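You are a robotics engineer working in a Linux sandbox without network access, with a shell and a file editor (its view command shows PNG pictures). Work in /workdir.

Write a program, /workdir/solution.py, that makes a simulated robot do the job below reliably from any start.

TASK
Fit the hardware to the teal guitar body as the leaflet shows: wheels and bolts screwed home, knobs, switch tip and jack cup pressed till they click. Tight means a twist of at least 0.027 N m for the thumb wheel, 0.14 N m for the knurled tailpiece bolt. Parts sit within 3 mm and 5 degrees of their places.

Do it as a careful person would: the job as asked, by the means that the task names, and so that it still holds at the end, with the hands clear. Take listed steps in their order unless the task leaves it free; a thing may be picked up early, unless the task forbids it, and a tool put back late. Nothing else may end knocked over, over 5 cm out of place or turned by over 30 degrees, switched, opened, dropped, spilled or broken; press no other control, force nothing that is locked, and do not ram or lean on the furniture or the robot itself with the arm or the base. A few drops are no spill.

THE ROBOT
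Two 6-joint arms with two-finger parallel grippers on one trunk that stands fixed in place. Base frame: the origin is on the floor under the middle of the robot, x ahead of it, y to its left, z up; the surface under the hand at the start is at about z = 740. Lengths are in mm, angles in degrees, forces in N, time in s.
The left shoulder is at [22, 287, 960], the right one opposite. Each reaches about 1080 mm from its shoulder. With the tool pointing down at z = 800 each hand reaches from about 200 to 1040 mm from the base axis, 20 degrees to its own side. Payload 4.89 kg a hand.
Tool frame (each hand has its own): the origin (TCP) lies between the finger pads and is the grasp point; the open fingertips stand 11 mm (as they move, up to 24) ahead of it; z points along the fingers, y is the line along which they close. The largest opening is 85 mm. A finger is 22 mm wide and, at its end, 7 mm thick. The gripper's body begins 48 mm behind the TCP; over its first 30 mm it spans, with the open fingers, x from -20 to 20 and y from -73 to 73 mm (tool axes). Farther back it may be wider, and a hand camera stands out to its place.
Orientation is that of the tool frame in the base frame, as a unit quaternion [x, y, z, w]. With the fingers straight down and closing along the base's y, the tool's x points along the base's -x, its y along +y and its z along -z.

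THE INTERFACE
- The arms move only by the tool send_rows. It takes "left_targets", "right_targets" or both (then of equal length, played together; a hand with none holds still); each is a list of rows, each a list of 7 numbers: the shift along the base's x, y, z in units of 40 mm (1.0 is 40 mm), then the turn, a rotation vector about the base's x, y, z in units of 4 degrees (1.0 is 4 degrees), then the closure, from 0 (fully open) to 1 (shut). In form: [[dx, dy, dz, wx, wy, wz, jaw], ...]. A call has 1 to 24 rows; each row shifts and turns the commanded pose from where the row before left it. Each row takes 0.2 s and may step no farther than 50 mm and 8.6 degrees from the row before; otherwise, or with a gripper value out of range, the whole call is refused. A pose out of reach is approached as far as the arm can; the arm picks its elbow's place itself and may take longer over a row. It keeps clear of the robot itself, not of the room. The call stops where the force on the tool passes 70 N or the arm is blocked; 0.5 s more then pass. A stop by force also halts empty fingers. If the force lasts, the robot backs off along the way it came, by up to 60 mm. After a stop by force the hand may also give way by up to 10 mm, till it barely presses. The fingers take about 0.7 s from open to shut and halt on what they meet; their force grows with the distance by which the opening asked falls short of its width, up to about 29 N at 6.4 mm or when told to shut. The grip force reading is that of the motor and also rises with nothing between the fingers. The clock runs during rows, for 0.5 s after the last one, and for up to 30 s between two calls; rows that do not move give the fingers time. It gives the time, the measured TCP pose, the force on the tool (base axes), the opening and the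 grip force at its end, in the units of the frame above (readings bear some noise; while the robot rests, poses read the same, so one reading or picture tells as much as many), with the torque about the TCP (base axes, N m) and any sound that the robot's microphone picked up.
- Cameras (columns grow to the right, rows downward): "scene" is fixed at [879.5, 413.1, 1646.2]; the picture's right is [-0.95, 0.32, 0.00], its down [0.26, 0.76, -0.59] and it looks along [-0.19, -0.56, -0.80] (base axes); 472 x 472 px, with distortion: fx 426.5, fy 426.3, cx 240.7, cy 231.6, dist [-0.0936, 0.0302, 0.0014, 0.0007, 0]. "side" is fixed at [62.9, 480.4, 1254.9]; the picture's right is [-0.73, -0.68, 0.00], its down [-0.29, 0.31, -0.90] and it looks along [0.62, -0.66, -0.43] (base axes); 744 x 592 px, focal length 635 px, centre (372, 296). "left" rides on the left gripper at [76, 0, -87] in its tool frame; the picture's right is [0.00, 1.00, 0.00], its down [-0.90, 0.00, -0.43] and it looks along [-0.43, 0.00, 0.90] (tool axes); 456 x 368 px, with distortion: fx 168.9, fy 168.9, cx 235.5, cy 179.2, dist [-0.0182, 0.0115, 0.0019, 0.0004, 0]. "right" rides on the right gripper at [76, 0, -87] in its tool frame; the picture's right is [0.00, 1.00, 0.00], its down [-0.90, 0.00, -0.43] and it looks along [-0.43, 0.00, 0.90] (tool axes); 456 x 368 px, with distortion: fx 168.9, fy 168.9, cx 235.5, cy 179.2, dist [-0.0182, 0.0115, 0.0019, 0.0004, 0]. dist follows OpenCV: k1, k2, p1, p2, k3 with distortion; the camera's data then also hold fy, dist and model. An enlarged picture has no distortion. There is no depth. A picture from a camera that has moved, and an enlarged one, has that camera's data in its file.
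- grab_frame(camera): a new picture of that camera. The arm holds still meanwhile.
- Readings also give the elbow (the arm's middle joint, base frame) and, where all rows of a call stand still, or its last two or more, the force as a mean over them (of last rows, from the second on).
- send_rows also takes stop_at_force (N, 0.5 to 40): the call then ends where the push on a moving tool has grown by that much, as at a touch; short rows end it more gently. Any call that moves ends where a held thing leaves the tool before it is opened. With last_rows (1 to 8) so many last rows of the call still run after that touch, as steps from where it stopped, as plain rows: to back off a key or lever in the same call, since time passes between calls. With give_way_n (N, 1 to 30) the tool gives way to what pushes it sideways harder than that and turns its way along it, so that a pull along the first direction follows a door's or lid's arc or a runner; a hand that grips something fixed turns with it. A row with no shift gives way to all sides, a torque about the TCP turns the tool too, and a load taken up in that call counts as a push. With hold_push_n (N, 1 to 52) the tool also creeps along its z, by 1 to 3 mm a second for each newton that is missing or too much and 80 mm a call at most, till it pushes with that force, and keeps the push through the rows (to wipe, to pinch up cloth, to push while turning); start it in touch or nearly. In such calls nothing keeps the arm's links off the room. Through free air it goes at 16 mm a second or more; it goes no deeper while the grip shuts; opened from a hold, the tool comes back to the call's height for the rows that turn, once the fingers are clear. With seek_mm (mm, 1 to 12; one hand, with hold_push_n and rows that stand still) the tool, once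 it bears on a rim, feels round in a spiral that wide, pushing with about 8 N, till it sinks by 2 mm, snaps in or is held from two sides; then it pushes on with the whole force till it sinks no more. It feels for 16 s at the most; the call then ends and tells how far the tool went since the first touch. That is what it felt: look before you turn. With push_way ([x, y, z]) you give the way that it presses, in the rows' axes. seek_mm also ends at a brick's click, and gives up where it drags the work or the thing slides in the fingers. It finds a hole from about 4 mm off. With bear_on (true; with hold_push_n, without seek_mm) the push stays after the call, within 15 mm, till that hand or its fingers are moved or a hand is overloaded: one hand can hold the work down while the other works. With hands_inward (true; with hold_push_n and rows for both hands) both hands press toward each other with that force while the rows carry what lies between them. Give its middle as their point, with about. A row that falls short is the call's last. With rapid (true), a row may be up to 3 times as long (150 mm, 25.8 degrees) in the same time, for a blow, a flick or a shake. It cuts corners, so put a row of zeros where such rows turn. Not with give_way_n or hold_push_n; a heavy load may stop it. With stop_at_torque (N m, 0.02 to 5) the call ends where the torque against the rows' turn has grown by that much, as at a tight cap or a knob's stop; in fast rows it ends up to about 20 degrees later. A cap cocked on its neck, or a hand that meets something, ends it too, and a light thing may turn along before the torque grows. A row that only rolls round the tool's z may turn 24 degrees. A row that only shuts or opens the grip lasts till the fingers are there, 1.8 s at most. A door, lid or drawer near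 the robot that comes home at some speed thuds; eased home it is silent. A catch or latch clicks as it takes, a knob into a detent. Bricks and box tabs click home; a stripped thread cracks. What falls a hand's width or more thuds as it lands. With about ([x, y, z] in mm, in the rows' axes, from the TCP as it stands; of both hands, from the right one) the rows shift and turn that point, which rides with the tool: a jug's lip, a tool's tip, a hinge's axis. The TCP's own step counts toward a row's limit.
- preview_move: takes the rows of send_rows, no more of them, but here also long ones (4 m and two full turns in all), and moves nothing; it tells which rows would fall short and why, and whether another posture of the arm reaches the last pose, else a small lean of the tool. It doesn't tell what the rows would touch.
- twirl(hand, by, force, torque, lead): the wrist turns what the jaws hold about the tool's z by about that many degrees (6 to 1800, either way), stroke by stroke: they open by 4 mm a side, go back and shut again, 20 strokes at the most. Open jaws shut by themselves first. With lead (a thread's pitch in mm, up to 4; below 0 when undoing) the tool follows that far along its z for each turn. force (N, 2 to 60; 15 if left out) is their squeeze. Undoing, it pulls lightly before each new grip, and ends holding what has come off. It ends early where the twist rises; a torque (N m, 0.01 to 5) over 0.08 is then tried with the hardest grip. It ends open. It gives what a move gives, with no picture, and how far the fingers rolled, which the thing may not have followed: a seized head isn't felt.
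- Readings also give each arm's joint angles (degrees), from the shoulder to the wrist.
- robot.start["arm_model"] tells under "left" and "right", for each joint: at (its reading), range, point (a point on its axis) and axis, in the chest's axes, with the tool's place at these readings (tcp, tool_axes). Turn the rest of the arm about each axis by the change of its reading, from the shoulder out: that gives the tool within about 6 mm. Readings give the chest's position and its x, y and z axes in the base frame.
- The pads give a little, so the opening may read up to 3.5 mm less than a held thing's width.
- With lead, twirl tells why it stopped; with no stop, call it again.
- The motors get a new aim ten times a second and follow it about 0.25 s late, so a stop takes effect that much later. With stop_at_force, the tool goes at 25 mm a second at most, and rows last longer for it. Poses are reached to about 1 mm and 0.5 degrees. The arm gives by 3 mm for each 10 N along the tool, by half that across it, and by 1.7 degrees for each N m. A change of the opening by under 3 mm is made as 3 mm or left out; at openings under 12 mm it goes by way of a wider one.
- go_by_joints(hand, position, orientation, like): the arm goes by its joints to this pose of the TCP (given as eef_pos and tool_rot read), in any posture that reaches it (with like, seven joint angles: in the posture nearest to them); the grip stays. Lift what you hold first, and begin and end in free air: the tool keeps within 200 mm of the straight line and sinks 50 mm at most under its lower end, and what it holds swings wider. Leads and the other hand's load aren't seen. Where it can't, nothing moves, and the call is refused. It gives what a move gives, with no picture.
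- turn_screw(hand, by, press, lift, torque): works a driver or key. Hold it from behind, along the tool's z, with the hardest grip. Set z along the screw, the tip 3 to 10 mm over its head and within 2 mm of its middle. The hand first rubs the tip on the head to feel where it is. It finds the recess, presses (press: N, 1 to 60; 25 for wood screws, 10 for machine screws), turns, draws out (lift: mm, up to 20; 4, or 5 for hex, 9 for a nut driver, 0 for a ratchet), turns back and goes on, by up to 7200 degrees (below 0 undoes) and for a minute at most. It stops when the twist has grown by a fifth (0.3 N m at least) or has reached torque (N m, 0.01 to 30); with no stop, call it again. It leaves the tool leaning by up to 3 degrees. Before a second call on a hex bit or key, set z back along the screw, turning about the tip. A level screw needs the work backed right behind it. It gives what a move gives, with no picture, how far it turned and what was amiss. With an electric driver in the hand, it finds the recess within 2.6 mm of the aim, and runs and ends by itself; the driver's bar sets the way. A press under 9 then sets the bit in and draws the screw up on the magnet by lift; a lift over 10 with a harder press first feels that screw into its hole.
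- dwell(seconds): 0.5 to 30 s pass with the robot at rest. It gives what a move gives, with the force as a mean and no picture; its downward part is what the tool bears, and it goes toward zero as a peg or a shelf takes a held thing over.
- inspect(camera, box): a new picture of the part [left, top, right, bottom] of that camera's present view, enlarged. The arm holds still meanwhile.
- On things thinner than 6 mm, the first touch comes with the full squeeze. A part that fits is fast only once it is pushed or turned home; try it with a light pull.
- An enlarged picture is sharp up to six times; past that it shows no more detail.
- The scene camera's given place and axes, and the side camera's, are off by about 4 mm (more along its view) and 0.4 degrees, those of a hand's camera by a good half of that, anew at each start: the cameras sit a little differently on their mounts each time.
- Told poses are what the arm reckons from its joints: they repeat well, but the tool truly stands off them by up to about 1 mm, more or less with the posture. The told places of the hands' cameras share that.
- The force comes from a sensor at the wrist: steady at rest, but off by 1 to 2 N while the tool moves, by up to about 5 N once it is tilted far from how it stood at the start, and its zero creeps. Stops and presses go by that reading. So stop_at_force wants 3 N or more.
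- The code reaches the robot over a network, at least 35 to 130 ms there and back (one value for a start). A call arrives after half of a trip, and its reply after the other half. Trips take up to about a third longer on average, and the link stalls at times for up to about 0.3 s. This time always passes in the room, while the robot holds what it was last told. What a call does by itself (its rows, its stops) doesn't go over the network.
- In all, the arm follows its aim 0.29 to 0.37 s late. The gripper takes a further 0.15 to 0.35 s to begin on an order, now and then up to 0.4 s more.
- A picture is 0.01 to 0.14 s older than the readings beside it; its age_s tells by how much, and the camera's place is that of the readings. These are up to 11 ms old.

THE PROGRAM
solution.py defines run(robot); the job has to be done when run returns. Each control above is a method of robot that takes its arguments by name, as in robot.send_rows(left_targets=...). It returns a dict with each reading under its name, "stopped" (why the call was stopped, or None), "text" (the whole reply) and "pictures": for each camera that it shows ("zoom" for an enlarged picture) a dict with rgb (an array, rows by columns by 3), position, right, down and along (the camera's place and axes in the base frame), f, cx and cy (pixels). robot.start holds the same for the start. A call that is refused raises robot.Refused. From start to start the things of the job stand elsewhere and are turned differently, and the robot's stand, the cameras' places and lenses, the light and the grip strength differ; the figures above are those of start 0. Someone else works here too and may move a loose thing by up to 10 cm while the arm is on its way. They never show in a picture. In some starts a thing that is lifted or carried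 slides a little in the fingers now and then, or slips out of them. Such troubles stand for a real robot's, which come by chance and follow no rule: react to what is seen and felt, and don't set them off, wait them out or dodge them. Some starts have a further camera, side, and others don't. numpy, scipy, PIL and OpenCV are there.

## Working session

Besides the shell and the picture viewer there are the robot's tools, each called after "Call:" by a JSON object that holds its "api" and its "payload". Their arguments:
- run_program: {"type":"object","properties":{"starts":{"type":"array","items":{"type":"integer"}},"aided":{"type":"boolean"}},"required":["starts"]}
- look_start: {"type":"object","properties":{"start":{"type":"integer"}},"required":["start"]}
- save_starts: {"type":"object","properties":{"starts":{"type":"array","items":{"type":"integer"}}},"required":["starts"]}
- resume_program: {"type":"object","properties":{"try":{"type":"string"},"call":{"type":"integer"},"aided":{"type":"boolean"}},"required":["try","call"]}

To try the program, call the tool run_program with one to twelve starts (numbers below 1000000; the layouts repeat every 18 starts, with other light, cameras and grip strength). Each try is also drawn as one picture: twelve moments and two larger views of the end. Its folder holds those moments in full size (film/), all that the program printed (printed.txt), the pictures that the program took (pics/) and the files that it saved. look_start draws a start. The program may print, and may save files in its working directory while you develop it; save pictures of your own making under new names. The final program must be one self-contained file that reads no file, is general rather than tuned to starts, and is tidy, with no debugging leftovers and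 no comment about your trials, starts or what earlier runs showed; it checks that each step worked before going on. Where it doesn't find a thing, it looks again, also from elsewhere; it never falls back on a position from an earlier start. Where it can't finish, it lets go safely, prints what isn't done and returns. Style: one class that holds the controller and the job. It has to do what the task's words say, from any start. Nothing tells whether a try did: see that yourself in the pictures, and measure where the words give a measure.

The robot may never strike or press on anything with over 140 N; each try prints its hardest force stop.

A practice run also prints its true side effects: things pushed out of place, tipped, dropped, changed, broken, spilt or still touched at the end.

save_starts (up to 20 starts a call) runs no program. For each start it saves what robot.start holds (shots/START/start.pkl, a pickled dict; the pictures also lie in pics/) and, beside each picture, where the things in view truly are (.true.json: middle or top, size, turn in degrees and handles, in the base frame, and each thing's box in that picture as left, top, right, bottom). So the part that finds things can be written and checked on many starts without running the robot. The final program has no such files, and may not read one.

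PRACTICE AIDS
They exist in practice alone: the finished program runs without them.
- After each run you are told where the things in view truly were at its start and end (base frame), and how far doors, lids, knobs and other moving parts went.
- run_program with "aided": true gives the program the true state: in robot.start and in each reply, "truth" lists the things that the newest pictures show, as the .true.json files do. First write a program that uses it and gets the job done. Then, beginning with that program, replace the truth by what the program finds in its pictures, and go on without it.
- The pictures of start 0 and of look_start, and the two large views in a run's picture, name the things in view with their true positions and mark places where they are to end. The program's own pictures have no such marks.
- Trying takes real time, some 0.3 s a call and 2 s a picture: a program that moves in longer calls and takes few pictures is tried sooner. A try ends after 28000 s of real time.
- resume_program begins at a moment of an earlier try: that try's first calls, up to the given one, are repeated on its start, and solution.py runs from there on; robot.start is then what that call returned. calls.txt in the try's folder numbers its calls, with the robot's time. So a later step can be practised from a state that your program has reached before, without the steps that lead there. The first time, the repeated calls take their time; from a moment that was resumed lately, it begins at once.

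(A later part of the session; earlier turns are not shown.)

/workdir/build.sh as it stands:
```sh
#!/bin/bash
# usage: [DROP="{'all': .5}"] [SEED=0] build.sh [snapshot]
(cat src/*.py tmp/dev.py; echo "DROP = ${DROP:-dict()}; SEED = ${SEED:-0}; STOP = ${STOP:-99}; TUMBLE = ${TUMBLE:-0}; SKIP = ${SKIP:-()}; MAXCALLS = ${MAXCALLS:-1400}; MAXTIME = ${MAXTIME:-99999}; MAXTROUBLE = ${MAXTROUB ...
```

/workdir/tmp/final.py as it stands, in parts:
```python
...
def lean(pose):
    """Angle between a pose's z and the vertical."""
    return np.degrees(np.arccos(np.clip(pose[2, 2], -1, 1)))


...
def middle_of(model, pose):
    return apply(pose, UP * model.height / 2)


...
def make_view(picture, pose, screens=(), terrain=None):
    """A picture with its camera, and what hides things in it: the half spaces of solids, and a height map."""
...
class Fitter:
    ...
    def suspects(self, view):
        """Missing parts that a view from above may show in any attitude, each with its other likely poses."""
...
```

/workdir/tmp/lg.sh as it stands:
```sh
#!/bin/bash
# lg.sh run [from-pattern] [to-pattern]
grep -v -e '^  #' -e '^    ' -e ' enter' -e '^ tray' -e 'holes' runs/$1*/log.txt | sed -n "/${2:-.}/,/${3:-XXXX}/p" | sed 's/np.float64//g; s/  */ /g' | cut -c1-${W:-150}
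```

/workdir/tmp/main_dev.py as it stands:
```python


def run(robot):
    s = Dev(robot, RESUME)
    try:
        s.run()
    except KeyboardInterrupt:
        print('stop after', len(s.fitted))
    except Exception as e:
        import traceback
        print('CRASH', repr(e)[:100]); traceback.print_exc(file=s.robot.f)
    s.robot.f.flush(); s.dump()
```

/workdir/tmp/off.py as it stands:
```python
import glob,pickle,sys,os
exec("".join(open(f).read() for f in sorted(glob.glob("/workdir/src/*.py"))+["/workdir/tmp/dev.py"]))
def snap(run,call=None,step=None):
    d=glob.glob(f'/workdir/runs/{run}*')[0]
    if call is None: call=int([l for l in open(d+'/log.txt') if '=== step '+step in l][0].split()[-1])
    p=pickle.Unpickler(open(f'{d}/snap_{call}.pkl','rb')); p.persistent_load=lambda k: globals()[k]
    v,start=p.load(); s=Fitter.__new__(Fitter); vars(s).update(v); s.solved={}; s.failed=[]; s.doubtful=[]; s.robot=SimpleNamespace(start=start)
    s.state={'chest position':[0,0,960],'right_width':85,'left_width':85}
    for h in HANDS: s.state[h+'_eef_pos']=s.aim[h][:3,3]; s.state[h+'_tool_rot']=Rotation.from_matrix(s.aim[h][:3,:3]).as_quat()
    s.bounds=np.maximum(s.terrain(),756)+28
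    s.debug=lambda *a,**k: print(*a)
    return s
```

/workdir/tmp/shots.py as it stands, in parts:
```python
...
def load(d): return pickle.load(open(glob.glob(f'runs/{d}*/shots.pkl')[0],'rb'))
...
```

```bash
cd /workdir; for r in 032_start217 032_start219 033_start235 033_start237 033_start247; do echo "--- $r"; W=130 tmp/lg.sh $r "step switch tip" "step jack cup" | grep -v -e body -e survey | head -24; done; cat > tmp/t18.py <<'E'
exec(open('/workdir/tmp/off.py').read())
def view_of(e): return make_view(dict(rgb=e['rgb'],f=e['focal'],cx=e['centre'][0],cy=e['centre'][1]),e['pose'],e['screens'])
s=snap('038_start244',742); s.hand='right'
S=pickle.load(open('runs/038_start244/shots.pkl','rb'))
for k in (18,19,20):
    for p in s.suspects(view_of(S[k])): print(k,p.model.name,middle_of(p.model,p.pose),lean(p.pose),round(p.score,3))
E
python tmp/t18.py
```

```text
--- 032_start217
 === step switch tip 0 call 617
 slide right [761.74 -10.88 786.64] [59.09 10.42 0. ] [-80. 20. 0.] 0
 TROUBLE it lies too awkwardly
 === step switch tip 1 call 621
[80] on site switch tip [-5.32 0.25 14.7 ] 0.0 0.23
[83] examine switch tip [808.71 -15.79 761.81] 84.0 0.46 0.62 1.41
 plan right [49.4 0. -0. ] [811.94 -12.02 781.22] 26.0 False 84.0
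[84] sight switch tip [-0.03 0.22 0.04] 84.0 0.55
[85] hold switch tip [ 0.09 -0.11 0.31] [-0.01 -0.07 -0.09] 0.65
 plan right [120.39 55. 0. ] [ 744.96 -148.22 809.04] 26.0 False 0.0
[86] sight switch tip [-0.36 -0.84 0.07] 84.0 0.72
[87] hold switch tip [-1.19 0.57 -0.1 ] [ 0.32 0.04 -0. ] 0.63
 plan right [0. 0. 0.] [ 753.26 -162.38 815.89] 26.0 True 0.0
[88] sight switch tip [-0.81 -0.59 -0.54] 0.0 0.84
[89] hold switch tip [ 0.4 0.21 -0.1 ] [-0.12 0.43 -0. ] 0.75
[90] site [-0.56 0.98 0.04] 0.0 0.74
 foot switch tip 17.86
 pushed 9.47 True
[91] on site switch tip [0.26 0.93 9.07] 0.0 0.75
[92] on site switch tip [0.21 0.53 9.12] 0.0 0.72
 === step jack cup 0 call 678
--- 032_start219
 === step switch tip 0 call 607
 plan right [81.37 0. 0. ] [761.91 -1.58 781.19] 26.0 False 84.0
[77] sight switch tip [-0.2 1.25 -0.07] 84.0 0.69
[78] hold switch tip [ 0.29 0.01 -0.84] [-0.01 -0.65 0.09] 0.78
 plan right [120.23 55. 0. ] [761.36 -87.43 809.04] 26.0 False 0.0
[79] sight switch tip [-0.61 0.54 -0.07] 84.0 0.73
 TROUBLE there is no place to set it down
 === step switch tip 1 call 628
[81] hold switch tip [-1.08 0.47 0.51] [ 0.29 0.61 -0. ] 0.72
[82] site [-0.96 0.61 -0.13] 0.0 0.64
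 foot switch tip 22.25
[83] hold switch tip [-0.61 0.16 0.29] [0.32 0.08 0. ] 0.73
[84] site [-0.88 0.55 -0.07] 0.0 0.64
 foot switch tip 22.96
 felt switch tip 17.02
 pushed 10.82 True
[85] on site switch tip [-0.11 0.6 9.47] 0.0 0.68
[86] on site switch tip [-0.7 0.71 10.39] 0.0 0.63
 === step jack cup 0 call 648
--- 033_start235
 === step switch tip 0 call 614
 slide right [761.72 -7.1 786.65] [60. 0. 0.] [-90. 20. 0.] 0
 TROUBLE it lies too awkwardly
 === step switch tip 1 call 618
[77] on site switch tip [-5.81 0.53 10.74] -0.0 0.27
[78] on site switch tip [-2.25 -3.56 14.12] -0.0 0.3
[81] examine switch tip [823.14 -26.02 761.34] 84.0 0.49 0.65 1.34
 plan right [44.03 0. -0. ] [826.71 -22.57 780.75] 26.0 False 84.0
[82] sight switch tip [0. 0.09 0.09] 84.0 0.58
[83] hold switch tip [-1.72 0.03 -0.47] [-0. -0.17 -0.04] 0.82
 plan right [120.12 55. 0. ] [ 746.2 -148.68 809.04] 26.0 False 0.0
[84] sight switch tip [-0.16 0.17 0.01] 84.0 0.74
[85] hold switch tip [-0.08 -0.14 -0.18] [-0.2 1.12 -0. ] 0.69
 plan right [0. 0. 0.] [ 754.44 -162.87 815.89] 26.0 True 0.0
[86] sight switch tip [ 0.23 -0.39 -0.44] 0.0 0.83
[87] hold switch tip [-0.06 0.08 -0.15] [-0.02 -0.06 -0. ] 0.72
[88] site [-0.06 0.66 -0.05] -0.0 0.82
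 foot switch tip 17.92
 pushed 9.51 True
[89] on site switch tip [0.14 1.1 9.87] -0.0 0.68
[90] on site switch tip [0.13 1.08 9.82] -0.0 0.68
 === step jack cup 0 call 677
--- 033_start237
 === step switch tip 0 call 692
 plan right [82. 0. 0.] [762.98 -1.28 781.21] 26.0 False 84.0
[91] sight switch tip [-0.06 0.19 0.09] 84.0 0.65
[92] hold switch tip [-0.03 0.18 -0.55] [-0. -1.37 0. ] 0.79
 plan right [119.89 55. -0. ] [762.46 -88.5 809.04] 26.0 False 0.0
[93] sight switch tip [ 0.48 -0.64 0.16] 84.0 0.75
[94] hold switch tip [-1.27 0.13 -0.17] [-0.26 1.46 -0. ] 0.64
 plan right [0. 0. 0.] [ 770.64 -102.73 815.89] 26.0 True 0.0
[95] sight switch tip [ 0.57 0.02 -0.29] 0.0 0.88
[96] hold switch tip [ 2.74 0.41 -0.13] [ 0.43 -0.74 -0. ] 0.71
[97] site [ 0.26 -0.34 -0.14] -0.0 0.7
 foot switch tip 18.34
 pushed 18.24 False
[98] on site switch tip [-2.28 -4.16 9.87] -0.0 0.24
 TROUBLE it is not on its site
 === step switch tip 1 call 735
[100] on site switch tip [-4.26 -4.41 11.96] 0.0 0.25
[103] examine switch tip [ 822.53 -429.18 791.1 ] 100.83 0.5 0.64 1.67
 slide right [ 812.42 -411.66 812.7 ] [ 25. -43.3 0. ] [30. -0. -0.] 0
 TROUBLE it lies too awkwardly
 === step switch tip 2 call 753
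[105] on site switch tip [-4.14 -4.14 12.02] 0.0 0.23
[108] examine switch tip [ 823.82 -431.78 790.5 ] 100.91 0.58 0.67 1.64
 slide right [ 833.5 -410.75 814.42] [-15. -25.98 0. ] [-30. 20. 0.] 0
--- 033_start247
 === step switch tip 0 call 674
 plan right [28.86 -0. -0. ] [616.87 180.03 781.21] 26.0 False 84.0
[93] sight switch tip [ 0.07 -0.94 0.01] 84.0 0.68
 plan right [19.55 -0. -0. ] [616.02 181.15 781.22] 26.0 False 84.0
[94] sight switch tip [-0.16 -0.1 0.03] 84.0 0.69
[95] hold switch tip [ 0.46 0.56 -1.3 ] [ 0.01 -0.97 -0.03] 0.61
 plan right [120.22 55. 0. ] [661.08 12.13 809.04] 26.0 False 0.0
[96] sight switch tip [-0.54 0.91 0.05] 84.0 0.74
 TROUBLE the arm was stopped (stopped in row 24 (right hand): the held thing left the tool; the commanded pose is now the measured
 === step switch tip 1 call 696
[98] on site switch tip [-3.71 -3.39 10.01] 0.0 0.27
[99] on site switch tip [-1.4 -1.16 10.36] 0.0 0.31
[102] examine switch tip [647.62 -17.97 790.31] 84.0 0.5 0.67 1.75
 plan left [57.67 55. -0. ] [656.4 -4.1 808.55] 26.0 False 0.0
[103] sight switch tip [-0.16 -0.43 0.08] 84.0 0.68
[104] hold switch tip [ 0.16 0.56 -0.25] [ 0.07 0.36 -0. ] 0.52
 plan right [0. 0. 0.] [669.24 -3.12 815.89] 26.0 True 0.0
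[105] sight switch tip [-1.91 0.81 -0.32] 0.0 0.85
[106] hold switch tip [ 0.14 0.26 -0.1 ] [ 0.13 -0.13 0. ] 0.71
[107] site [-0.34 0.76 -0.06] 0.0 0.76
 foot switch tip 19.48
 foot again switch tip 17.68
 pushed 9.59 True
[108] on site switch tip [-0.35 1.1 10.49] 0.0 0.58
18 switch ring [679.91 166.96 773.53] 96.00714122951456 1.336
18 switch ring [505.96 272.69 755.16] 72.13321113005378 0.244
18 switch ring [506.63 315.78 757.1 ] 72.06718813891824 0.24
19 switch ring [677.42 167.44 773.49] 93.14996034635939 1.345
19 switch ring [677.42 167.44 773.49] 93.14996034636292 1.345
19 switch ring [681.69 174.74 773.59] 93.13476747751226 1.262
20 switch ring [679.34 161.23 773.14] 77.11483434961221 0.989
20 switch ring [655.12 167.76 757.05] 70.19663363645364 0.422
20 switch ring [357.39  60.   757.5 ] 88.54792394458495 1.502
```

```bash
cd /workdir; DROP="{'tailpiece': 0, 'all': 1}" TUMBLE=.35 SKIP="(0,1,2,3,4,7,9,11)" MAXCALLS=1100 MAXTROUBLE=12 ./build.sh
```

```text
(no output)
```

Call:
{"api": "run_program", "payload": {"starts": [300,301,302,303,304,305,306,307,308,309], "aided": true}}

```text
start 300: the program ran to its end; ended at 1276 s after 603 calls; force stops 0; side effects: none; picture: runs/039_start300/film.png
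truly, at the start (base frame, mm): cream pickup middle [662.0, -573.0, 754.0], turned -176.0 degrees; cream pickup middle [824.0, -581.0, 754.0], turned 63.0 degrees; six-saddle bridge middle [480.0, -549.0, 746.0], turned -88.0 degrees; tailpiece middle [558.0, -622.0, 746.0], turned 43.0 degrees; cream switch ring middle [582.0, 45.0, 765.0], turned -90.0 degrees; thumb wheel middle [630.0, 70.0, 766.0], turned -90.0 degrees; knurled tailpiece bolt middle [745.0, 70.0, 758.0], turned -90.0 degrees; orange ribbed knob middle [415.0, -78.0, 748.0], turned -98.0 degrees; black ribbed knob middle [413.0, -178.0, 748.0], turned 140.0 degrees; thumb wheel middle [675.0, 62.0, 758.0], turned -79.0 degrees; knurled tailpiece bolt middle [745.0, 20.0, 758.0], turned -90.0 degrees; orange ribbed knob middle [638.0, 133.0, 748.0], turned 75.0 degrees; black ribbed knob middle [517.0, 16.0, 748.0], turned -142.0 degrees; cream switch tip middle [714.0, 51.0, 761.0], turned -101.0 degrees; jack cup middle [685.0, 20.0, 759.0], turned -90.0 degrees; black lead middle [619.0, 216.0, 743.0]
truly, at the end (base frame, mm): cream pickup middle [662.0, -573.0, 754.0], turned -176.0 degrees; cream pickup middle [824.0, -581.0, 754.0], turned 63.0 degrees; six-saddle bridge middle [480.0, -549.0, 746.0], turned -88.0 degrees; tailpiece middle [610.0, -174.0, 791.0], turned 90.0 degrees; cream switch ring middle [582.0, 45.0, 765.0], turned -90.0 degrees; thumb wheel middle [630.0, 70.0, 766.0], turned -90.0 degrees; knurled tailpiece bolt middle [745.0, 70.0, 758.0], turned -90.0 degrees; orange ribbed knob middle [636.0, -86.0, 796.0], turned -60.0 degrees; black ribbed knob middle [413.0, -178.0, 748.0], turned 140.0 degrees; thumb wheel middle [675.0, 62.0, 758.0], turned -79.0 degrees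; knurled tailpiece bolt middle [569.0, -174.0, 791.0], turned -107.0 degrees; orange ribbed knob middle [638.0, 133.0, 748.0], turned 75.0 degrees; black ribbed knob middle [517.0, 16.0, 748.0], turned -142.0 degrees; cream switch tip middle [714.0, 51.0, 761.0], turned -101.0 degrees; jack cup middle [685.0, 20.0, 759.0], turned -90.0 degrees; black plug middle [500.0, 309.0, 746.0], turned 129.0 degrees
T orange knob it lies too awkwardly
T orange knob there is no good hold on it
T orange knob it lies too awkwardly
T orange knob it lies too awkwardly
T orange knob it lies too awkwardly
T orange knob it lies too awkwardly
T orange knob it lies too awkwardly
Stopped at the orange knob: it lies too awkwardly. Not done: orange knob, orange knob, black knob, black knob, switch ring, switch tip, jack cup.

start 301: the program ran to its end; ended at 1522 s after 677 calls; force stops 0; side effects: none; picture: runs/039_start301/film.png
truly, at the start (base frame, mm): cream pickup middle [628.0, -491.0, 754.0], turned 27.0 degrees; cream pickup middle [957.0, -460.0, 754.0], turned -168.0 degrees; six-saddle bridge middle [530.0, -463.0, 746.0], turned 92.0 degrees; tailpiece middle [504.0, -521.0, 746.0], turned 108.0 degrees; cream switch ring middle [632.0, 145.0, 765.0], turned -90.0 degrees; thumb wheel middle [680.0, 170.0, 766.0], turned -90.0 degrees; knurled tailpiece bolt middle [795.0, 170.0, 758.0], turned -90.0 degrees; orange ribbed knob middle [517.0, 158.0, 748.0], turned -140.0 degrees; black ribbed knob middle [867.0, 181.0, 748.0], turned -76.0 degrees; thumb wheel middle [685.0, 131.0, 763.0], turned -93.0 degrees; knurled tailpiece bolt middle [795.0, 120.0, 758.0], turned -90.0 degrees; orange ribbed knob middle [746.0, 230.0, 748.0], turned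 169.0 degrees; black ribbed knob middle [541.0, 227.0, 748.0], turned -41.0 degrees; cream switch tip middle [621.0, 183.0, 761.0], turned -53.0 degrees; jack cup middle [735.0, 120.0, 759.0], turned -90.0 degrees; black lead middle [669.0, 316.0, 743.0]
truly, at the end (base frame, mm): cream pickup middle [628.0, -491.0, 754.0], turned 27.0 degrees; cream pickup middle [957.0, -460.0, 754.0], turned -168.0 degrees; six-saddle bridge middle [530.0, -463.0, 746.0], turned 92.0 degrees; tailpiece middle [660.0, -73.0, 791.0], turned 89.0 degrees; cream switch ring middle [632.0, 145.0, 765.0], turned -90.0 degrees; thumb wheel middle [680.0, 170.0, 766.0], turned -90.0 degrees; knurled tailpiece bolt middle [619.0, -73.0, 791.0], turned -108.0 degrees; orange ribbed knob middle [764.0, 8.0, 796.0], turned -17.0 degrees; black ribbed knob middle [867.0, 181.0, 748.0], turned -76.0 degrees; thumb wheel middle [685.0, 131.0, 763.0], turned -93.0 degrees; knurled tailpiece bolt middle [851.0, 43.0, 747.0], turned -9.0 degrees; orange ribbed knob middle [746.0, 230.0, 748.0], turned 169.0 degrees; black ribbed knob middle [541.0, 227.0, 748.0], turned -41.0 degrees; cream switch tip middle [621.0, 183.0, 761.0], turned -53.0 degrees; jack cup middle [735.0, 120.0, 759.0], turned -90.0 degrees; black plug middle [550.0, 409.0, 746.0], turned 129.0 degrees
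T orange knob it lies too awkwardly
T orange knob it lies too awkwardly
T orange knob it lies too awkwardly
T orange knob it lies too awkwardly
T orange knob it lies too awkwardly
T orange knob it lies too awkwardly
T orange knob it lies too awkwardly
Stopped at the orange knob: it lies too awkwardly. Not done: orange knob, orange knob, black knob, black knob, switch ring, switch tip, jack cup.

start 302: the program ran to its end; ended at 1132 s after 609 calls; force stops 0; side effects: none; picture: runs/039_start302/film.png
truly, at the start (base frame, mm): cream pickup middle [803.0, -443.0, 754.0], turned -92.0 degrees; cream pickup middle [843.0, -527.0, 754.0], turned -150.0 degrees; six-saddle bridge middle [925.0, -471.0, 746.0], turned -29.0 degrees; tailpiece middle [669.0, -493.0, 746.0], turned 129.0 degrees; cream switch ring middle [732.0, 145.0, 765.0], turned -90.0 degrees; thumb wheel middle [780.0, 170.0, 766.0], turned -90.0 degrees; knurled tailpiece bolt middle [895.0, 170.0, 758.0], turned -90.0 degrees; orange ribbed knob middle [592.0, 103.0, 748.0], turned -142.0 degrees; black ribbed knob middle [639.0, 169.0, 748.0], turned -138.0 degrees; thumb wheel middle [780.0, 120.0, 766.0], turned -90.0 degrees; knurled tailpiece bolt middle [895.0, 120.0, 758.0], turned -90.0 degrees; orange ribbed knob middle [700.0, 228.0, 748.0], turned -144.0 degrees; black ribbed knob middle [998.0, 113.0, 748.0], turned -92.0 degrees; cream switch tip middle [771.0, 145.0, 761.0], turned 170.0 degrees; jack cup middle [835.0, 120.0, 759.0], turned -90.0 degrees; teal guitar body middle [760.0, -173.0, 775.0], turned -90.0 degrees
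truly, at the end (base frame, mm): cream pickup middle [803.0, -443.0, 754.0], turned -92.0 degrees; cream pickup middle [843.0, -527.0, 754.0], turned -150.0 degrees; six-saddle bridge middle [925.0, -471.0, 746.0], turned -29.0 degrees; tailpiece middle [760.0, -73.0, 791.0], turned 90.0 degrees; cream switch ring middle [732.0, 145.0, 765.0], turned -90.0 degrees; thumb wheel middle [780.0, 170.0, 766.0], turned -90.0 degrees; knurled tailpiece bolt middle [895.0, 170.0, 758.0], turned -90.0 degrees; orange ribbed knob middle [592.0, 103.0, 748.0], turned -142.0 degrees; black ribbed knob middle [639.0, 169.0, 748.0], turned -138.0 degrees; thumb wheel middle [780.0, 120.0, 766.0], turned -90.0 degrees; knurled tailpiece bolt middle [864.0, -29.0, 800.0], turned -15.0 degrees; orange ribbed knob middle [700.0, 228.0, 748.0], turned -144.0 degrees; black ribbed knob middle [998.0, 113.0, 748.0], turned -92.0 degrees; cream switch tip middle [771.0, 145.0, 761.0], turned 170.0 degrees; jack cup middle [835.0, 120.0, 759.0], turned -90.0 degrees; black plug middle [650.0, 409.0, 746.0], turned 129.0 degrees
T tailpiece bo there is no good hold on it
T tailpiece bo there is no good hold on it
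T tailpiece bo there is no good hold on it
T tailpiece bo there is no good hold on it
T tailpiece bo there is no good hold on it
T tailpiece bo there is no good hold on it
T tailpiece bo there is no good hold on it
Stopped at the tailpiece bolt: there is no good hold on it. Not done: tailpiece bolt, tailpiece bolt, orange knob, orange knob, black knob, black knob, switch ring, switch tip, jack cup.

start 303: the program ran to its end; ended at 1030 s after 565 calls; force stops 0; side effects: none; picture: runs/039_start303/film.png
truly, at the start (base frame, mm): cream pickup middle [697.0, -717.0, 754.0], turned -142.0 degrees; cream pickup middle [587.0, -727.0, 754.0], turned 176.0 degrees; six-saddle bridge middle [478.0, -683.0, 746.0], turned 52.0 degrees; tailpiece middle [394.0, -697.0, 746.0], turned 14.0 degrees; cream switch ring middle [532.0, -55.0, 765.0], turned -90.0 degrees; thumb wheel middle [580.0, -30.0, 766.0], turned -90.0 degrees; knurled tailpiece bolt middle [695.0, -30.0, 758.0], turned -90.0 degrees; orange ribbed knob middle [460.0, -81.0, 748.0], turned -99.0 degrees; black ribbed knob middle [753.0, -83.0, 748.0], turned -13.0 degrees; thumb wheel middle [580.0, -80.0, 766.0], turned -90.0 degrees; knurled tailpiece bolt middle [695.0, -80.0, 758.0], turned -90.0 degrees; orange ribbed knob middle [525.0, 28.0, 748.0], turned 95.0 degrees; black ribbed knob middle [415.0, -18.0, 748.0], turned -92.0 degrees; cream switch tip middle [558.0, -85.0, 761.0], turned 79.0 degrees; jack cup middle [635.0, -80.0, 759.0], turned -90.0 degrees; black lead middle [469.0, 116.0, 743.0]
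truly, at the end (base frame, mm): cream pickup middle [697.0, -717.0, 754.0], turned -142.0 degrees; cream pickup middle [587.0, -727.0, 754.0], turned 176.0 degrees; six-saddle bridge middle [478.0, -683.0, 746.0], turned 52.0 degrees; tailpiece middle [559.0, -274.0, 791.0], turned 90.0 degrees; cream switch ring middle [532.0, -55.0, 765.0], turned -90.0 degrees; thumb wheel middle [580.0, -30.0, 766.0], turned -90.0 degrees; knurled tailpiece bolt middle [518.0, -273.0, 799.0], turned -74.0 degrees; orange ribbed knob middle [460.0, -81.0, 748.0], turned -99.0 degrees; black ribbed knob middle [753.0, -83.0, 748.0], turned -13.0 degrees; thumb wheel middle [580.0, -80.0, 766.0], turned -90.0 degrees; knurled tailpiece bolt middle [549.0, -262.0, 799.0], turned -72.0 degrees; orange ribbed knob middle [525.0, 28.0, 748.0], turned 95.0 degrees; black ribbed knob middle [415.0, -18.0, 748.0], turned -92.0 degrees; cream switch tip middle [558.0, -85.0, 761.0], turned 79.0 degrees; jack cup middle [635.0, -80.0, 759.0], turned -90.0 degrees; teal guitar body middle [559.0, -372.0, 775.0], turned -90.0 degrees
T tailpiece bo it does not go onto its site
T tailpiece bo the arm was stopped (stopped in 
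T tailpiece bo it does not go onto its site
T tailpiece bo the fingers met something
T tailpiece bo the fingers met something
T tailpiece bo the fingers met something
T tailpiece bo the fingers met something
Stopped at the tailpiece bolt: the fingers met something. Not done: tailpiece bolt, tailpiece bolt, orange knob, orange knob, black knob, black knob, switch ring, switch tip, jack cup.

start 304: the program ran to its end; ended at 1359 s after 693 calls; force stops 0; side effects: none; picture: runs/039_start304/film.png
truly, at the start (base frame, mm): cream pickup middle [738.0, -464.0, 754.0], turned -125.0 degrees; cream pickup middle [885.0, -481.0, 754.0], turned 114.0 degrees; six-saddle bridge middle [569.0, -438.0, 746.0], turned -93.0 degrees; tailpiece middle [547.0, -511.0, 746.0], turned -61.0 degrees; cream switch ring middle [632.0, 145.0, 765.0], turned -90.0 degrees; thumb wheel middle [680.0, 170.0, 766.0], turned -90.0 degrees; knurled tailpiece bolt middle [795.0, 170.0, 758.0], turned -90.0 degrees; orange ribbed knob middle [588.0, 217.0, 748.0], turned -112.0 degrees; black ribbed knob middle [504.0, 246.0, 748.0], turned 142.0 degrees; thumb wheel middle [692.0, 132.0, 758.0], turned -96.0 degrees; knurled tailpiece bolt middle [795.0, 120.0, 758.0], turned -90.0 degrees; orange ribbed knob middle [710.0, 253.0, 748.0], turned -114.0 degrees; black ribbed knob middle [501.0, 118.0, 748.0], turned 18.0 degrees; cream switch tip middle [650.0, 74.0, 745.0], turned -10.0 degrees; jack cup middle [735.0, 120.0, 759.0], turned -90.0 degrees; black lead middle [569.0, 316.0, 743.0]
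truly, at the end (base frame, mm): cream pickup middle [738.0, -464.0, 754.0], turned -125.0 degrees; cream pickup middle [885.0, -481.0, 754.0], turned 114.0 degrees; six-saddle bridge middle [569.0, -438.0, 746.0], turned -93.0 degrees; tailpiece middle [660.0, -74.0, 791.0], turned -90.0 degrees; cream switch ring middle [743.0, -320.0, 786.0], turned 15.0 degrees; thumb wheel middle [680.0, 170.0, 766.0], turned -90.0 degrees; knurled tailpiece bolt middle [795.0, 170.0, 758.0], turned -90.0 degrees; orange ribbed knob middle [562.0, -140.0, 796.0], turned -104.0 degrees; black ribbed knob middle [504.0, 246.0, 748.0], turned 142.0 degrees; thumb wheel middle [692.0, 132.0, 758.0], turned -96.0 degrees; knurled tailpiece bolt middle [619.0, -74.0, 791.0], turned -154.0 degrees; orange ribbed knob middle [710.0, 253.0, 748.0], turned -114.0 degrees; black ribbed knob middle [575.0, -62.0, 796.0], turned -15.0 degrees; cream switch tip middle [743.0, -320.0, 805.0], turned -160.0 degrees; jack cup middle [615.0, 8.0, 781.0], turned -63.0 degrees; black plug middle [550.0, 409.0, 746.0], turned 129.0 degrees
T switch ring the arm was stopped (stopped in

start 305: the program ran to its end; ended at 1300 s after 619 calls; force stops 0; side effects: none; picture: runs/039_start305/film.png
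truly, at the start (base frame, mm): cream pickup middle [878.0, -349.0, 754.0], turned -86.0 degrees; cream pickup middle [692.0, -488.0, 754.0], turned 52.0 degrees; six-saddle bridge middle [861.0, -504.0, 746.0], turned 115.0 degrees; tailpiece middle [548.0, -524.0, 746.0], turned -138.0 degrees; cream switch ring middle [582.0, 145.0, 765.0], turned -90.0 degrees; thumb wheel middle [630.0, 170.0, 766.0], turned -90.0 degrees; knurled tailpiece bolt middle [745.0, 170.0, 758.0], turned -90.0 degrees; orange ribbed knob middle [513.0, 151.0, 748.0], turned -3.0 degrees; black ribbed knob middle [470.0, 270.0, 748.0], turned 9.0 degrees; thumb wheel middle [643.0, 132.0, 758.0], turned -92.0 degrees; knurled tailpiece bolt middle [745.0, 120.0, 758.0], turned -90.0 degrees; orange ribbed knob middle [521.0, 225.0, 748.0], turned -160.0 degrees; black ribbed knob middle [615.0, 223.0, 748.0], turned 47.0 degrees; cream switch tip middle [611.0, 140.0, 761.0], turned -154.0 degrees; jack cup middle [685.0, 120.0, 759.0], turned -90.0 degrees; black lead middle [519.0, 316.0, 743.0]
truly, at the end (base frame, mm): cream pickup middle [878.0, -349.0, 754.0], turned -86.0 degrees; cream pickup middle [692.0, -488.0, 754.0], turned 52.0 degrees; six-saddle bridge middle [861.0, -504.0, 746.0], turned 115.0 degrees; tailpiece middle [610.0, -74.0, 791.0], turned -90.0 degrees; cream switch ring middle [582.0, 145.0, 765.0], turned -90.0 degrees; thumb wheel middle [630.0, 170.0, 766.0], turned -90.0 degrees; knurled tailpiece bolt middle [745.0, 170.0, 758.0], turned -90.0 degrees; orange ribbed knob middle [512.0, -140.0, 796.0], turned 15.0 degrees; black ribbed knob middle [470.0, 270.0, 748.0], turned 9.0 degrees; thumb wheel middle [643.0, 132.0, 758.0], turned -92.0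 degrees; knurled tailpiece bolt middle [569.0, -74.0, 791.0], turned -108.0 degrees; orange ribbed knob middle [521.0, 225.0, 748.0], turned -160.0 degrees; black ribbed knob middle [710.0, -12.0, 796.0], turned -100.0 degrees; cream switch tip middle [611.0, 140.0, 761.0], turned -154.0 degrees; jack cup middle [685.0, 120.0, 759.0], turned -90.0 degrees; black plug middle [500.0, 409.0, 746.0], turned 129.0 degrees
T tailpiece the arm was stopped (stopped in 
T orange knob the fingers met something
T black knob it lies too awkwardly
T black knob it lies too awkwardly
T black knob it lies too awkwardly
T black knob there is no good hold on it
T black knob it lies too awkwardly
T black knob it lies too awkwardly
T black knob it lies too awkwardly
Stopped at the black knob: it lies too awkwardly. Not done: black knob, black knob, switch ring, switch tip, jack cup.

start 306: the program ran to its end; ended at 1480 s after 645 calls; force stops 0; side effects: none; picture: runs/039_start306/film.png
truly, at the start (base frame, mm): cream pickup middle [913.0, -494.0, 754.0], turned -41.0 degrees; cream pickup middle [796.0, -477.0, 754.0], turned 98.0 degrees; six-saddle bridge middle [513.0, -372.0, 746.0], turned 170.0 degrees; tailpiece middle [630.0, -509.0, 746.0], turned 146.0 degrees; cream switch ring middle [682.0, 145.0, 765.0], turned -90.0 degrees; thumb wheel middle [730.0, 170.0, 766.0], turned -90.0 degrees; knurled tailpiece bolt middle [845.0, 170.0, 758.0], turned -90.0 degrees; orange ribbed knob middle [575.0, 172.0, 748.0], turned -162.0 degrees; black ribbed knob middle [577.0, 100.0, 748.0], turned -2.0 degrees; thumb wheel middle [743.0, 133.0, 758.0], turned -95.0 degrees; knurled tailpiece bolt middle [845.0, 120.0, 758.0], turned -90.0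 degrees; orange ribbed knob middle [918.0, 149.0, 748.0], turned 89.0 degrees; black ribbed knob middle [697.0, 211.0, 748.0], turned 80.0 degrees; cream switch tip middle [672.0, 116.0, 761.0], turned 73.0 degrees; jack cup middle [785.0, 120.0, 759.0], turned -90.0 degrees; teal guitar body middle [710.0, -172.0, 775.0], turned -90.0 degrees
truly, at the end (base frame, mm): cream pickup middle [913.0, -494.0, 754.0], turned -41.0 degrees; cream pickup middle [796.0, -477.0, 754.0], turned 98.0 degrees; six-saddle bridge middle [513.0, -372.0, 746.0], turned 170.0 degrees; tailpiece middle [710.0, -74.0, 791.0], turned 90.0 degrees; cream switch ring middle [682.0, 145.0, 765.0], turned -90.0 degrees; thumb wheel middle [730.0, 170.0, 766.0], turned -90.0 degrees; knurled tailpiece bolt middle [669.0, -74.0, 791.0], turned -108.0 degrees; orange ribbed knob middle [676.0, -157.0, 780.0], turned 106.0 degrees; black ribbed knob middle [577.0, 100.0, 748.0], turned -2.0 degrees; thumb wheel middle [743.0, 133.0, 758.0], turned -95.0 degrees; knurled tailpiece bolt middle [738.0, -266.0, 776.0], turned -159.0 degrees; orange ribbed knob middle [918.0, 149.0, 748.0], turned 89.0 degrees; black ribbed knob middle [697.0, 211.0, 748.0], turned 80.0 degrees; cream switch tip middle [672.0, 116.0, 761.0], turned 73.0 degrees; jack cup middle [785.0, 120.0, 759.0], turned -90.0 degrees; black plug middle [600.0, 409.0, 746.0], turned 129.0 degrees
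T orange knob there is no good hold on it
T orange knob it lies too awkwardly
T orange knob it lies too awkwardly
T orange knob it lies too awkwardly
T orange knob there is no good hold on it
T orange knob it lies too awkwardly
T orange knob it lies too awkwardly
Stopped at the orange knob: it lies too awkwardly. Not done: orange knob, orange knob, black knob, black knob, switch ring, switch tip, jack cup.

start 307: the program ran to its end; ended at 1129 s after 587 calls; force stops 0; side effects: none; picture: runs/039_start307/film.png
truly, at the start (base frame, mm): cream pickup middle [873.0, -621.0, 754.0], turned 106.0 degrees; cream pickup middle [734.0, -644.0, 754.0], turned 8.0 degrees; six-saddle bridge middle [652.0, -620.0, 746.0], turned 119.0 degrees; tailpiece middle [554.0, -608.0, 746.0], turned -44.0 degrees; cream switch ring middle [682.0, -5.0, 765.0], turned -90.0 degrees; thumb wheel middle [730.0, 20.0, 766.0], turned -90.0 degrees; knurled tailpiece bolt middle [845.0, 20.0, 758.0], turned -90.0 degrees; orange ribbed knob middle [609.0, -46.0, 748.0], turned -67.0 degrees; black ribbed knob middle [925.0, 44.0, 748.0], turned -29.0 degrees; thumb wheel middle [730.0, -30.0, 766.0], turned -90.0 degrees; knurled tailpiece bolt middle [845.0, -30.0, 758.0], turned -90.0 degrees; orange ribbed knob middle [592.0, 79.0, 748.0], turned -108.0 degrees; black ribbed knob middle [534.0, -53.0, 748.0], turned 16.0 degrees; cream switch tip middle [784.0, -9.0, 761.0], turned -136.0 degrees; jack cup middle [785.0, -30.0, 759.0], turned -90.0 degrees; black lead middle [619.0, 166.0, 743.0]
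truly, at the end (base frame, mm): cream pickup middle [873.0, -621.0, 754.0], turned 106.0 degrees; cream pickup middle [734.0, -644.0, 754.0], turned 8.0 degrees; six-saddle bridge middle [652.0, -620.0, 746.0], turned 119.0 degrees; tailpiece middle [710.0, -224.0, 791.0], turned -90.0 degrees; cream switch ring middle [682.0, -5.0, 765.0], turned -90.0 degrees; thumb wheel middle [730.0, 20.0, 766.0], turned -90.0 degrees; knurled tailpiece bolt middle [845.0, 20.0, 758.0], turned -90.0 degrees; orange ribbed knob middle [609.0, -46.0, 748.0], turned -67.0 degrees; black ribbed knob middle [925.0, 44.0, 748.0], turned -29.0 degrees; thumb wheel middle [730.0, -30.0, 766.0], turned -90.0 degrees; knurled tailpiece bolt middle [719.0, -153.0, 800.0], turned -12.0 degrees; orange ribbed knob middle [592.0, 79.0, 748.0], turned -108.0 degrees; black ribbed knob middle [534.0, -53.0, 748.0], turned 16.0 degrees; cream switch tip middle [784.0, -9.0, 761.0], turned -136.0 degrees; jack cup middle [785.0, -30.0, 759.0], turned -90.0 degrees; black plug middle [600.0, 259.0, 746.0], turned 129.0 degrees
T tailpiece bo there is no good hold on it
T tailpiece bo there is no good hold on it
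T tailpiece bo there is no good hold on it
T tailpiece bo there is no good hold on it
T tailpiece bo there is no good hold on it
T tailpiece bo there is no good hold on it
T tailpiece bo there is no good hold on it
Stopped at the tailpiece bolt: there is no good hold on it. Not done: tailpiece bolt, tailpiece bolt, orange knob, orange knob, black knob, black knob, switch ring, switch tip, jack cup.

start 308: the program ran to its end; ended at 1375 s after 656 calls; force stops 0; side effects: none; picture: runs/039_start308/film.png
truly, at the start (base frame, mm): cream pickup middle [970.0, -473.0, 754.0], turned 99.0 degrees; cream pickup middle [864.0, -493.0, 754.0], turned -79.0 degrees; six-saddle bridge middle [760.0, -510.0, 746.0], turned 178.0 degrees; tailpiece middle [655.0, -495.0, 746.0], turned 64.0 degrees; cream switch ring middle [732.0, 145.0, 765.0], turned -90.0 degrees; thumb wheel middle [780.0, 170.0, 766.0], turned -90.0 degrees; knurled tailpiece bolt middle [895.0, 170.0, 758.0], turned -90.0 degrees; orange ribbed knob middle [647.0, 216.0, 748.0], turned 86.0 degrees; black ribbed knob middle [583.0, 115.0, 748.0], turned 81.0 degrees; thumb wheel middle [780.0, 120.0, 766.0], turned -90.0 degrees; knurled tailpiece bolt middle [895.0, 120.0, 758.0], turned -90.0 degrees; orange ribbed knob middle [855.0, 228.0, 748.0], turned -128.0 degrees; black ribbed knob middle [566.0, -36.0, 748.0], turned 79.0 degrees; cream switch tip middle [731.0, 109.0, 761.0], turned -98.0 degrees; jack cup middle [835.0, 120.0, 759.0], turned -90.0 degrees; black lead middle [669.0, 316.0, 743.0]
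truly, at the end (base frame, mm): cream pickup middle [970.0, -473.0, 754.0], turned 99.0 degrees; cream pickup middle [864.0, -493.0, 754.0], turned -79.0 degrees; six-saddle bridge middle [760.0, -510.0, 746.0], turned 178.0 degrees; tailpiece middle [760.0, -74.0, 791.0], turned -90.0 degrees; cream switch ring middle [756.0, 166.0, 757.0], turned -119.0 degrees; thumb wheel middle [780.0, 170.0, 766.0], turned -92.0 degrees; knurled tailpiece bolt middle [719.0, -74.0, 791.0], turned -106.0 degrees; orange ribbed knob middle [662.0, -140.0, 796.0], turned 103.0 degrees; black ribbed knob middle [583.0, 115.0, 748.0], turned 81.0 degrees; thumb wheel middle [780.0, 120.0, 766.0], turned -90.0 degrees; knurled tailpiece bolt middle [626.0, -72.0, 792.0], turned 153.0 degrees; orange ribbed knob middle [855.0, 228.0, 748.0], turned -128.0 degrees; black ribbed knob middle [675.0, -62.0, 796.0], turned 75.0 degrees; cream switch tip middle [731.0, 109.0, 761.0], turned -98.0 degrees; jack cup middle [835.0, 120.0, 759.0], turned -90.0 degrees; black plug middle [650.0, 409.0, 746.0], turned 129.0 degrees
T tailpiece the arm was stopped (stopped in 
T switch ring the fingers met something
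T switch ring the fingers did not close on it
T switch ring the fingers did not close on it
T switch ring the fingers did not close on it
T switch ring the fingers did not close on it
T switch ring the fingers did not close on it
T switch ring the fingers did not close on it
T switch ring the fingers did not close on it
Stopped at the switch ring: the fingers did not close on it. Not done: switch ring, switch tip, jack cup.

start 309: the program ran to its end; ended at 1103 s after 593 calls; force stops 0; side effects: none; picture: runs/039_start309/film.png
truly, at the start (base frame, mm): cream pickup middle [948.0, -609.0, 754.0], turned -87.0 degrees; cream pickup middle [840.0, -592.0, 754.0], turned 150.0 degrees; six-saddle bridge middle [730.0, -600.0, 746.0], turned -150.0 degrees; tailpiece middle [639.0, -585.0, 746.0], turned 4.0 degrees; cream switch ring middle [732.0, 45.0, 765.0], turned -90.0 degrees; thumb wheel middle [780.0, 70.0, 766.0], turned -90.0 degrees; knurled tailpiece bolt middle [895.0, 70.0, 758.0], turned -90.0 degrees; orange ribbed knob middle [620.0, 18.0, 748.0], turned -88.0 degrees; black ribbed knob middle [992.0, 94.0, 748.0], turned 118.0 degrees; thumb wheel middle [780.0, 20.0, 766.0], turned -90.0 degrees; knurled tailpiece bolt middle [895.0, 20.0, 758.0], turned -90.0 degrees; orange ribbed knob middle [630.0, 90.0, 748.0], turned 75.0 degrees; black ribbed knob middle [678.0, 2.0, 748.0], turned -142.0 degrees; cream switch tip middle [763.0, 4.0, 761.0], turned 155.0 degrees; jack cup middle [835.0, 20.0, 759.0], turned -90.0 degrees; black lead middle [669.0, 216.0, 743.0]
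truly, at the end (base frame, mm): cream pickup middle [948.0, -609.0, 754.0], turned -87.0 degrees; cream pickup middle [840.0, -592.0, 754.0], turned 150.0 degrees; six-saddle bridge middle [730.0, -600.0, 746.0], turned -150.0 degrees; tailpiece middle [760.0, -174.0, 791.0], turned 90.0 degrees; cream switch ring middle [732.0, 45.0, 765.0], turned -90.0 degrees; thumb wheel middle [780.0, 70.0, 766.0], turned -90.0 degrees; knurled tailpiece bolt middle [895.0, 70.0, 758.0], turned -90.0 degrees; orange ribbed knob middle [620.0, 18.0, 748.0], turned -88.0 degrees; black ribbed knob middle [992.0, 94.0, 748.0], turned 118.0 degrees; thumb wheel middle [780.0, 20.0, 766.0], turned -90.0 degrees; knurled tailpiece bolt middle [769.0, -102.0, 800.0], turned 76.0 degrees; orange ribbed knob middle [630.0, 90.0, 748.0], turned 75.0 degrees; black ribbed knob middle [678.0, 2.0, 748.0], turned -142.0 degrees; cream switch tip middle [763.0, 4.0, 761.0], turned 155.0 degrees; jack cup middle [835.0, 20.0, 759.0], turned -90.0 degrees; black plug middle [650.0, 309.0, 746.0], turned 129.0 degrees
T tailpiece bo there is no good hold on it
T tailpiece bo there is no good hold on it
T tailpiece bo there is no good hold on it
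T tailpiece bo there is no good hold on it
T tailpiece bo there is no good hold on it
T tailpiece bo there is no good hold on it
T tailpiece bo there is no good hold on it
Stopped at the tailpiece bolt: there is no good hold on it. Not done: tailpiece bolt, tailpiece bolt, orange knob, orange knob, black knob, black knob, switch ring, switch tip, jack cup.
```

```bash
cd /workdir; for r in 300 301; do echo "--- $r"; W=125 tmp/lg.sh 039_start$r "step orange knob 0" | grep -v -e '\] body' -e survey -e 'on site' -e '=== step' | head -42; done
```

```text
--- 300
 plan right [0. 0. 0.] [413.8 -77.7 767.43] 37.5 True 0.0
[32] sight orange knob [0.6 0.24 0.55] 0.0 0.72
 DROPPED tumbling orange knob [ 621.49 -126.71 840.25]
 TROUBLE dropped on purpose
[37] examine orange knob [ 648.1 -143.11 797.03] 94.0 0.59 0.68 1.68
 plan right [64.78 0. 0. ] [ 650.65 -137.7 809.32] 37.5 False 90.0
[38] sight orange knob [0.12 0.41 0.03] 94.0 0.62
[41] examine orange knob [ 654.47 -115.81 796.71] 94.0 0.69 0.74 1.58
 plan right [ 1.29 0. -0. ] [ 660.46 -115.68 809. ] 37.5 False 90.0
[42] sight orange knob [0.3 0.04 0.31] 94.0 0.64
[45] examine orange knob [ 620.24 -101.16 796.68] 94.0 0.6 0.69 1.54
 plan right [-0.91 0. 0. ] [ 626.23 -101.25 808.97] 37.5 False 90.0
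[46] sight orange knob [-0.1 -0.24 -0.02] 94.0 0.61
[49] examine orange knob [ 655.05 -111.5 796.34] 94.0 0.62 0.7 1.55
 slide right [ 633.19 -111.5 817.09] [30. 0. 0.] [0. 0. 0.] 0
 TROUBLE it lies too awkwardly
[54] examine orange knob [ 682.03 -111.65 796.49] 94.0 0.65 0.72 1.54
 plan right [ 0.13 0. -0. ] [ 688.02 -111.63 808.78] 37.5 False 90.0
[55] sight orange knob [-0.06 0.22 0.25] 94.0 0.62
[58] examine orange knob [ 715.63 -128.7 796.6 ] 94.0 0.67 0.73 1.62
 plan right [-1.21 -0. 0. ] [ 721.61 -128.82 808.89] 37.5 False 90.0
[59] sight orange knob [0.16 0.12 0.07] 94.0 0.63
[62] examine orange knob [ 710.26 -183.18 796.6 ] 94.0 0.62 0.69 1.59
 plan right [-0.64 0. 0. ] [ 716.25 -183.25 808.89] 37.5 False 90.0
[63] sight orange knob [ 0.21 -0.16 -0. ] 94.0 0.63
[66] examine orange knob [ 714.71 -128.15 796.5 ] 94.0 0.67 0.73 1.6
 plan right [ 1.22 0. -0. ] [ 720.69 -128.03 808.78] 37.5 False 90.0
[67] sight orange knob [ 0.02 -0.01 0.22] 94.0 0.63
[70] examine orange knob [ 655.66 -111.32 796.5 ] 94.0 0.64 0.71 1.58
 plan right [-0.15 0. 0. ] [ 661.65 -111.33 808.79] 37.5 False 90.0
[71] sight orange knob [-0.16 0.02 0.02] 94.0 0.62
 TROUBLE there is no good hold on it
[76] examine orange knob [ 620.25 -100.76 796.41] 94.0 0.66 0.73 1.55
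 slide right [ 598.39 -100.76 817.16] [30. 0. 0.] [0. 0. 0.] 0
 TROUBLE it lies too awkwardly
[81] examine orange knob [ 647.32 -101. 796.38] 94.0 0.66 0.73 1.57
 slide right [ 625.47 -101. 817.13] [30. 0. 0.] [0. 0. 0.] 0
 TROUBLE it lies too awkwardly
[86] examine orange knob [ 674.41 -101.09 796.68] 94.0 0.66 0.73 1.58
 plan right [ 0.25 -0. -0. ] [ 680.4 -101.07 808.97] 37.5 False 90.0
[87] sight orange knob [ 0.01 0.05 -0.01] 94.0 0.63
[90] examine orange knob [619.86 -99.42 796.91] 94.0 0.62 0.7 1.57
--- 301
 plan left [0. 0. 0.] [516.62 157.83 767.42] 37.5 True 0.0
[59] sight orange knob [0.47 0.64 0.44] 0.0 0.73
 DROPPED tumbling orange knob [589.11 -33.64 839.61]
 TROUBLE dropped on purpose
[64] examine orange knob [555.3 -56.58 796.43] 93.21 0.72 0.76 1.68
[66] examine tailpiece bolt [612.74 11.03 800.54] 163.99 0.13 0.0 0.83
 plan right [-17.84 -0. 0. ] [549.59 -54.74 808.8 ] 37.5 False 90.0
[67] sight orange knob [-0.13 0.26 1.15] 94.0 0.78
[70] examine orange knob [669.18 -1.67 796.49] 94.0 0.66 0.7 1.71
[72] examine tailpiece bolt [851.58 43.29 747.24] 73.92 0.61 0.64 0.8
 plan right [-0.56 -0. 0. ] [663.2 -1.62 808.78] 37.5 False 90.0
[73] sight orange knob [-0. 0.25 0.26] 94.0 0.74
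[76] examine orange knob [704.16 -12.41 796.52] 94.0 0.65 0.69 1.69
[78] examine tailpiece bolt [851.56 43.47 746.75] 73.2 0.64 0.71 1.13
 plan right [ 0.25 0. -0. ] [698.17 -12.44 808.81] 37.5 False 90.0
[79] sight orange knob [0.07 0.32 0.36] 94.0 0.74
[82] examine orange knob [669.6 -1.6 796.47] 94.0 0.67 0.71 1.7
 slide right [647.88 -1.6 817.22] [30. 0. 0.] [0. 0. 0.] 0
 TROUBLE it lies too awkwardly
[87] examine orange knob [697.08 -1.5 796.44] 94.0 0.65 0.69 1.71
 slide right [675.37 -1.5 817.19] [30. 0. 0.] [0. 0. 0.] 0
 TROUBLE it lies too awkwardly
[92] examine orange knob [724.45 -1.32 796.14] 94.0 0.67 0.71 1.71
 slide right [702.74 -1.32 816.89] [30. 0. 0.] [0. 0. 0.] 0
 TROUBLE it lies too awkwardly
[97] examine orange knob [751.93 -1.28 796.63] 94.0 0.67 0.71 1.64
[99] examine switch tip [818.4 45.21 753.29] 102.83 0.02 0.0 0.92
 plan right [-0.23 -0. 0. ] [745.95 -1.26 808.92] 37.5 False 90.0
[100] sight orange knob [-0.02 0.15 0.36] 94.0 0.77
[103] examine orange knob [764.39 -28.9 796.92] 94.0 0.65 0.69 1.71
[105] examine switch tip [818.93 46.01 749.93] 103.77 0.18 0.0 0.89
 plan right [-0.95 0. 0. ] [758.4 -28.8 809.21] 37.5 False 90.0
[106] sight orange knob [-0.39 0.32 0.45] 94.0 0.78
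[109] examine orange knob [759.36 -83.51 796.73] 94.0 0.65 0.69 1.66
 plan right [-0.52 0. 0. ] [753.37 -83.46 809.01] 37.5 False 90.0
[110] sight orange knob [0.15 0.15 0.31] 94.0 0.77
[113] examine orange knob [763.58 -28.3 796.61] 94.0 0.66 0.7 1.71
 plan right [-1.25 -0. 0. ] [757.59 -28.17 808.9 ] 37.5 False 90.0
[114] sight orange knob [0.05 0.18 0.34] 94.0 0.75
[117] examine orange knob [758.06 -84.46 796.39] 94.0 0.65 0.69 1.69
 slide right [736.33 -84.46 817.14] [30. 0. 0.] [0. 0. 0.] 0
 TROUBLE it lies too awkwardly
```

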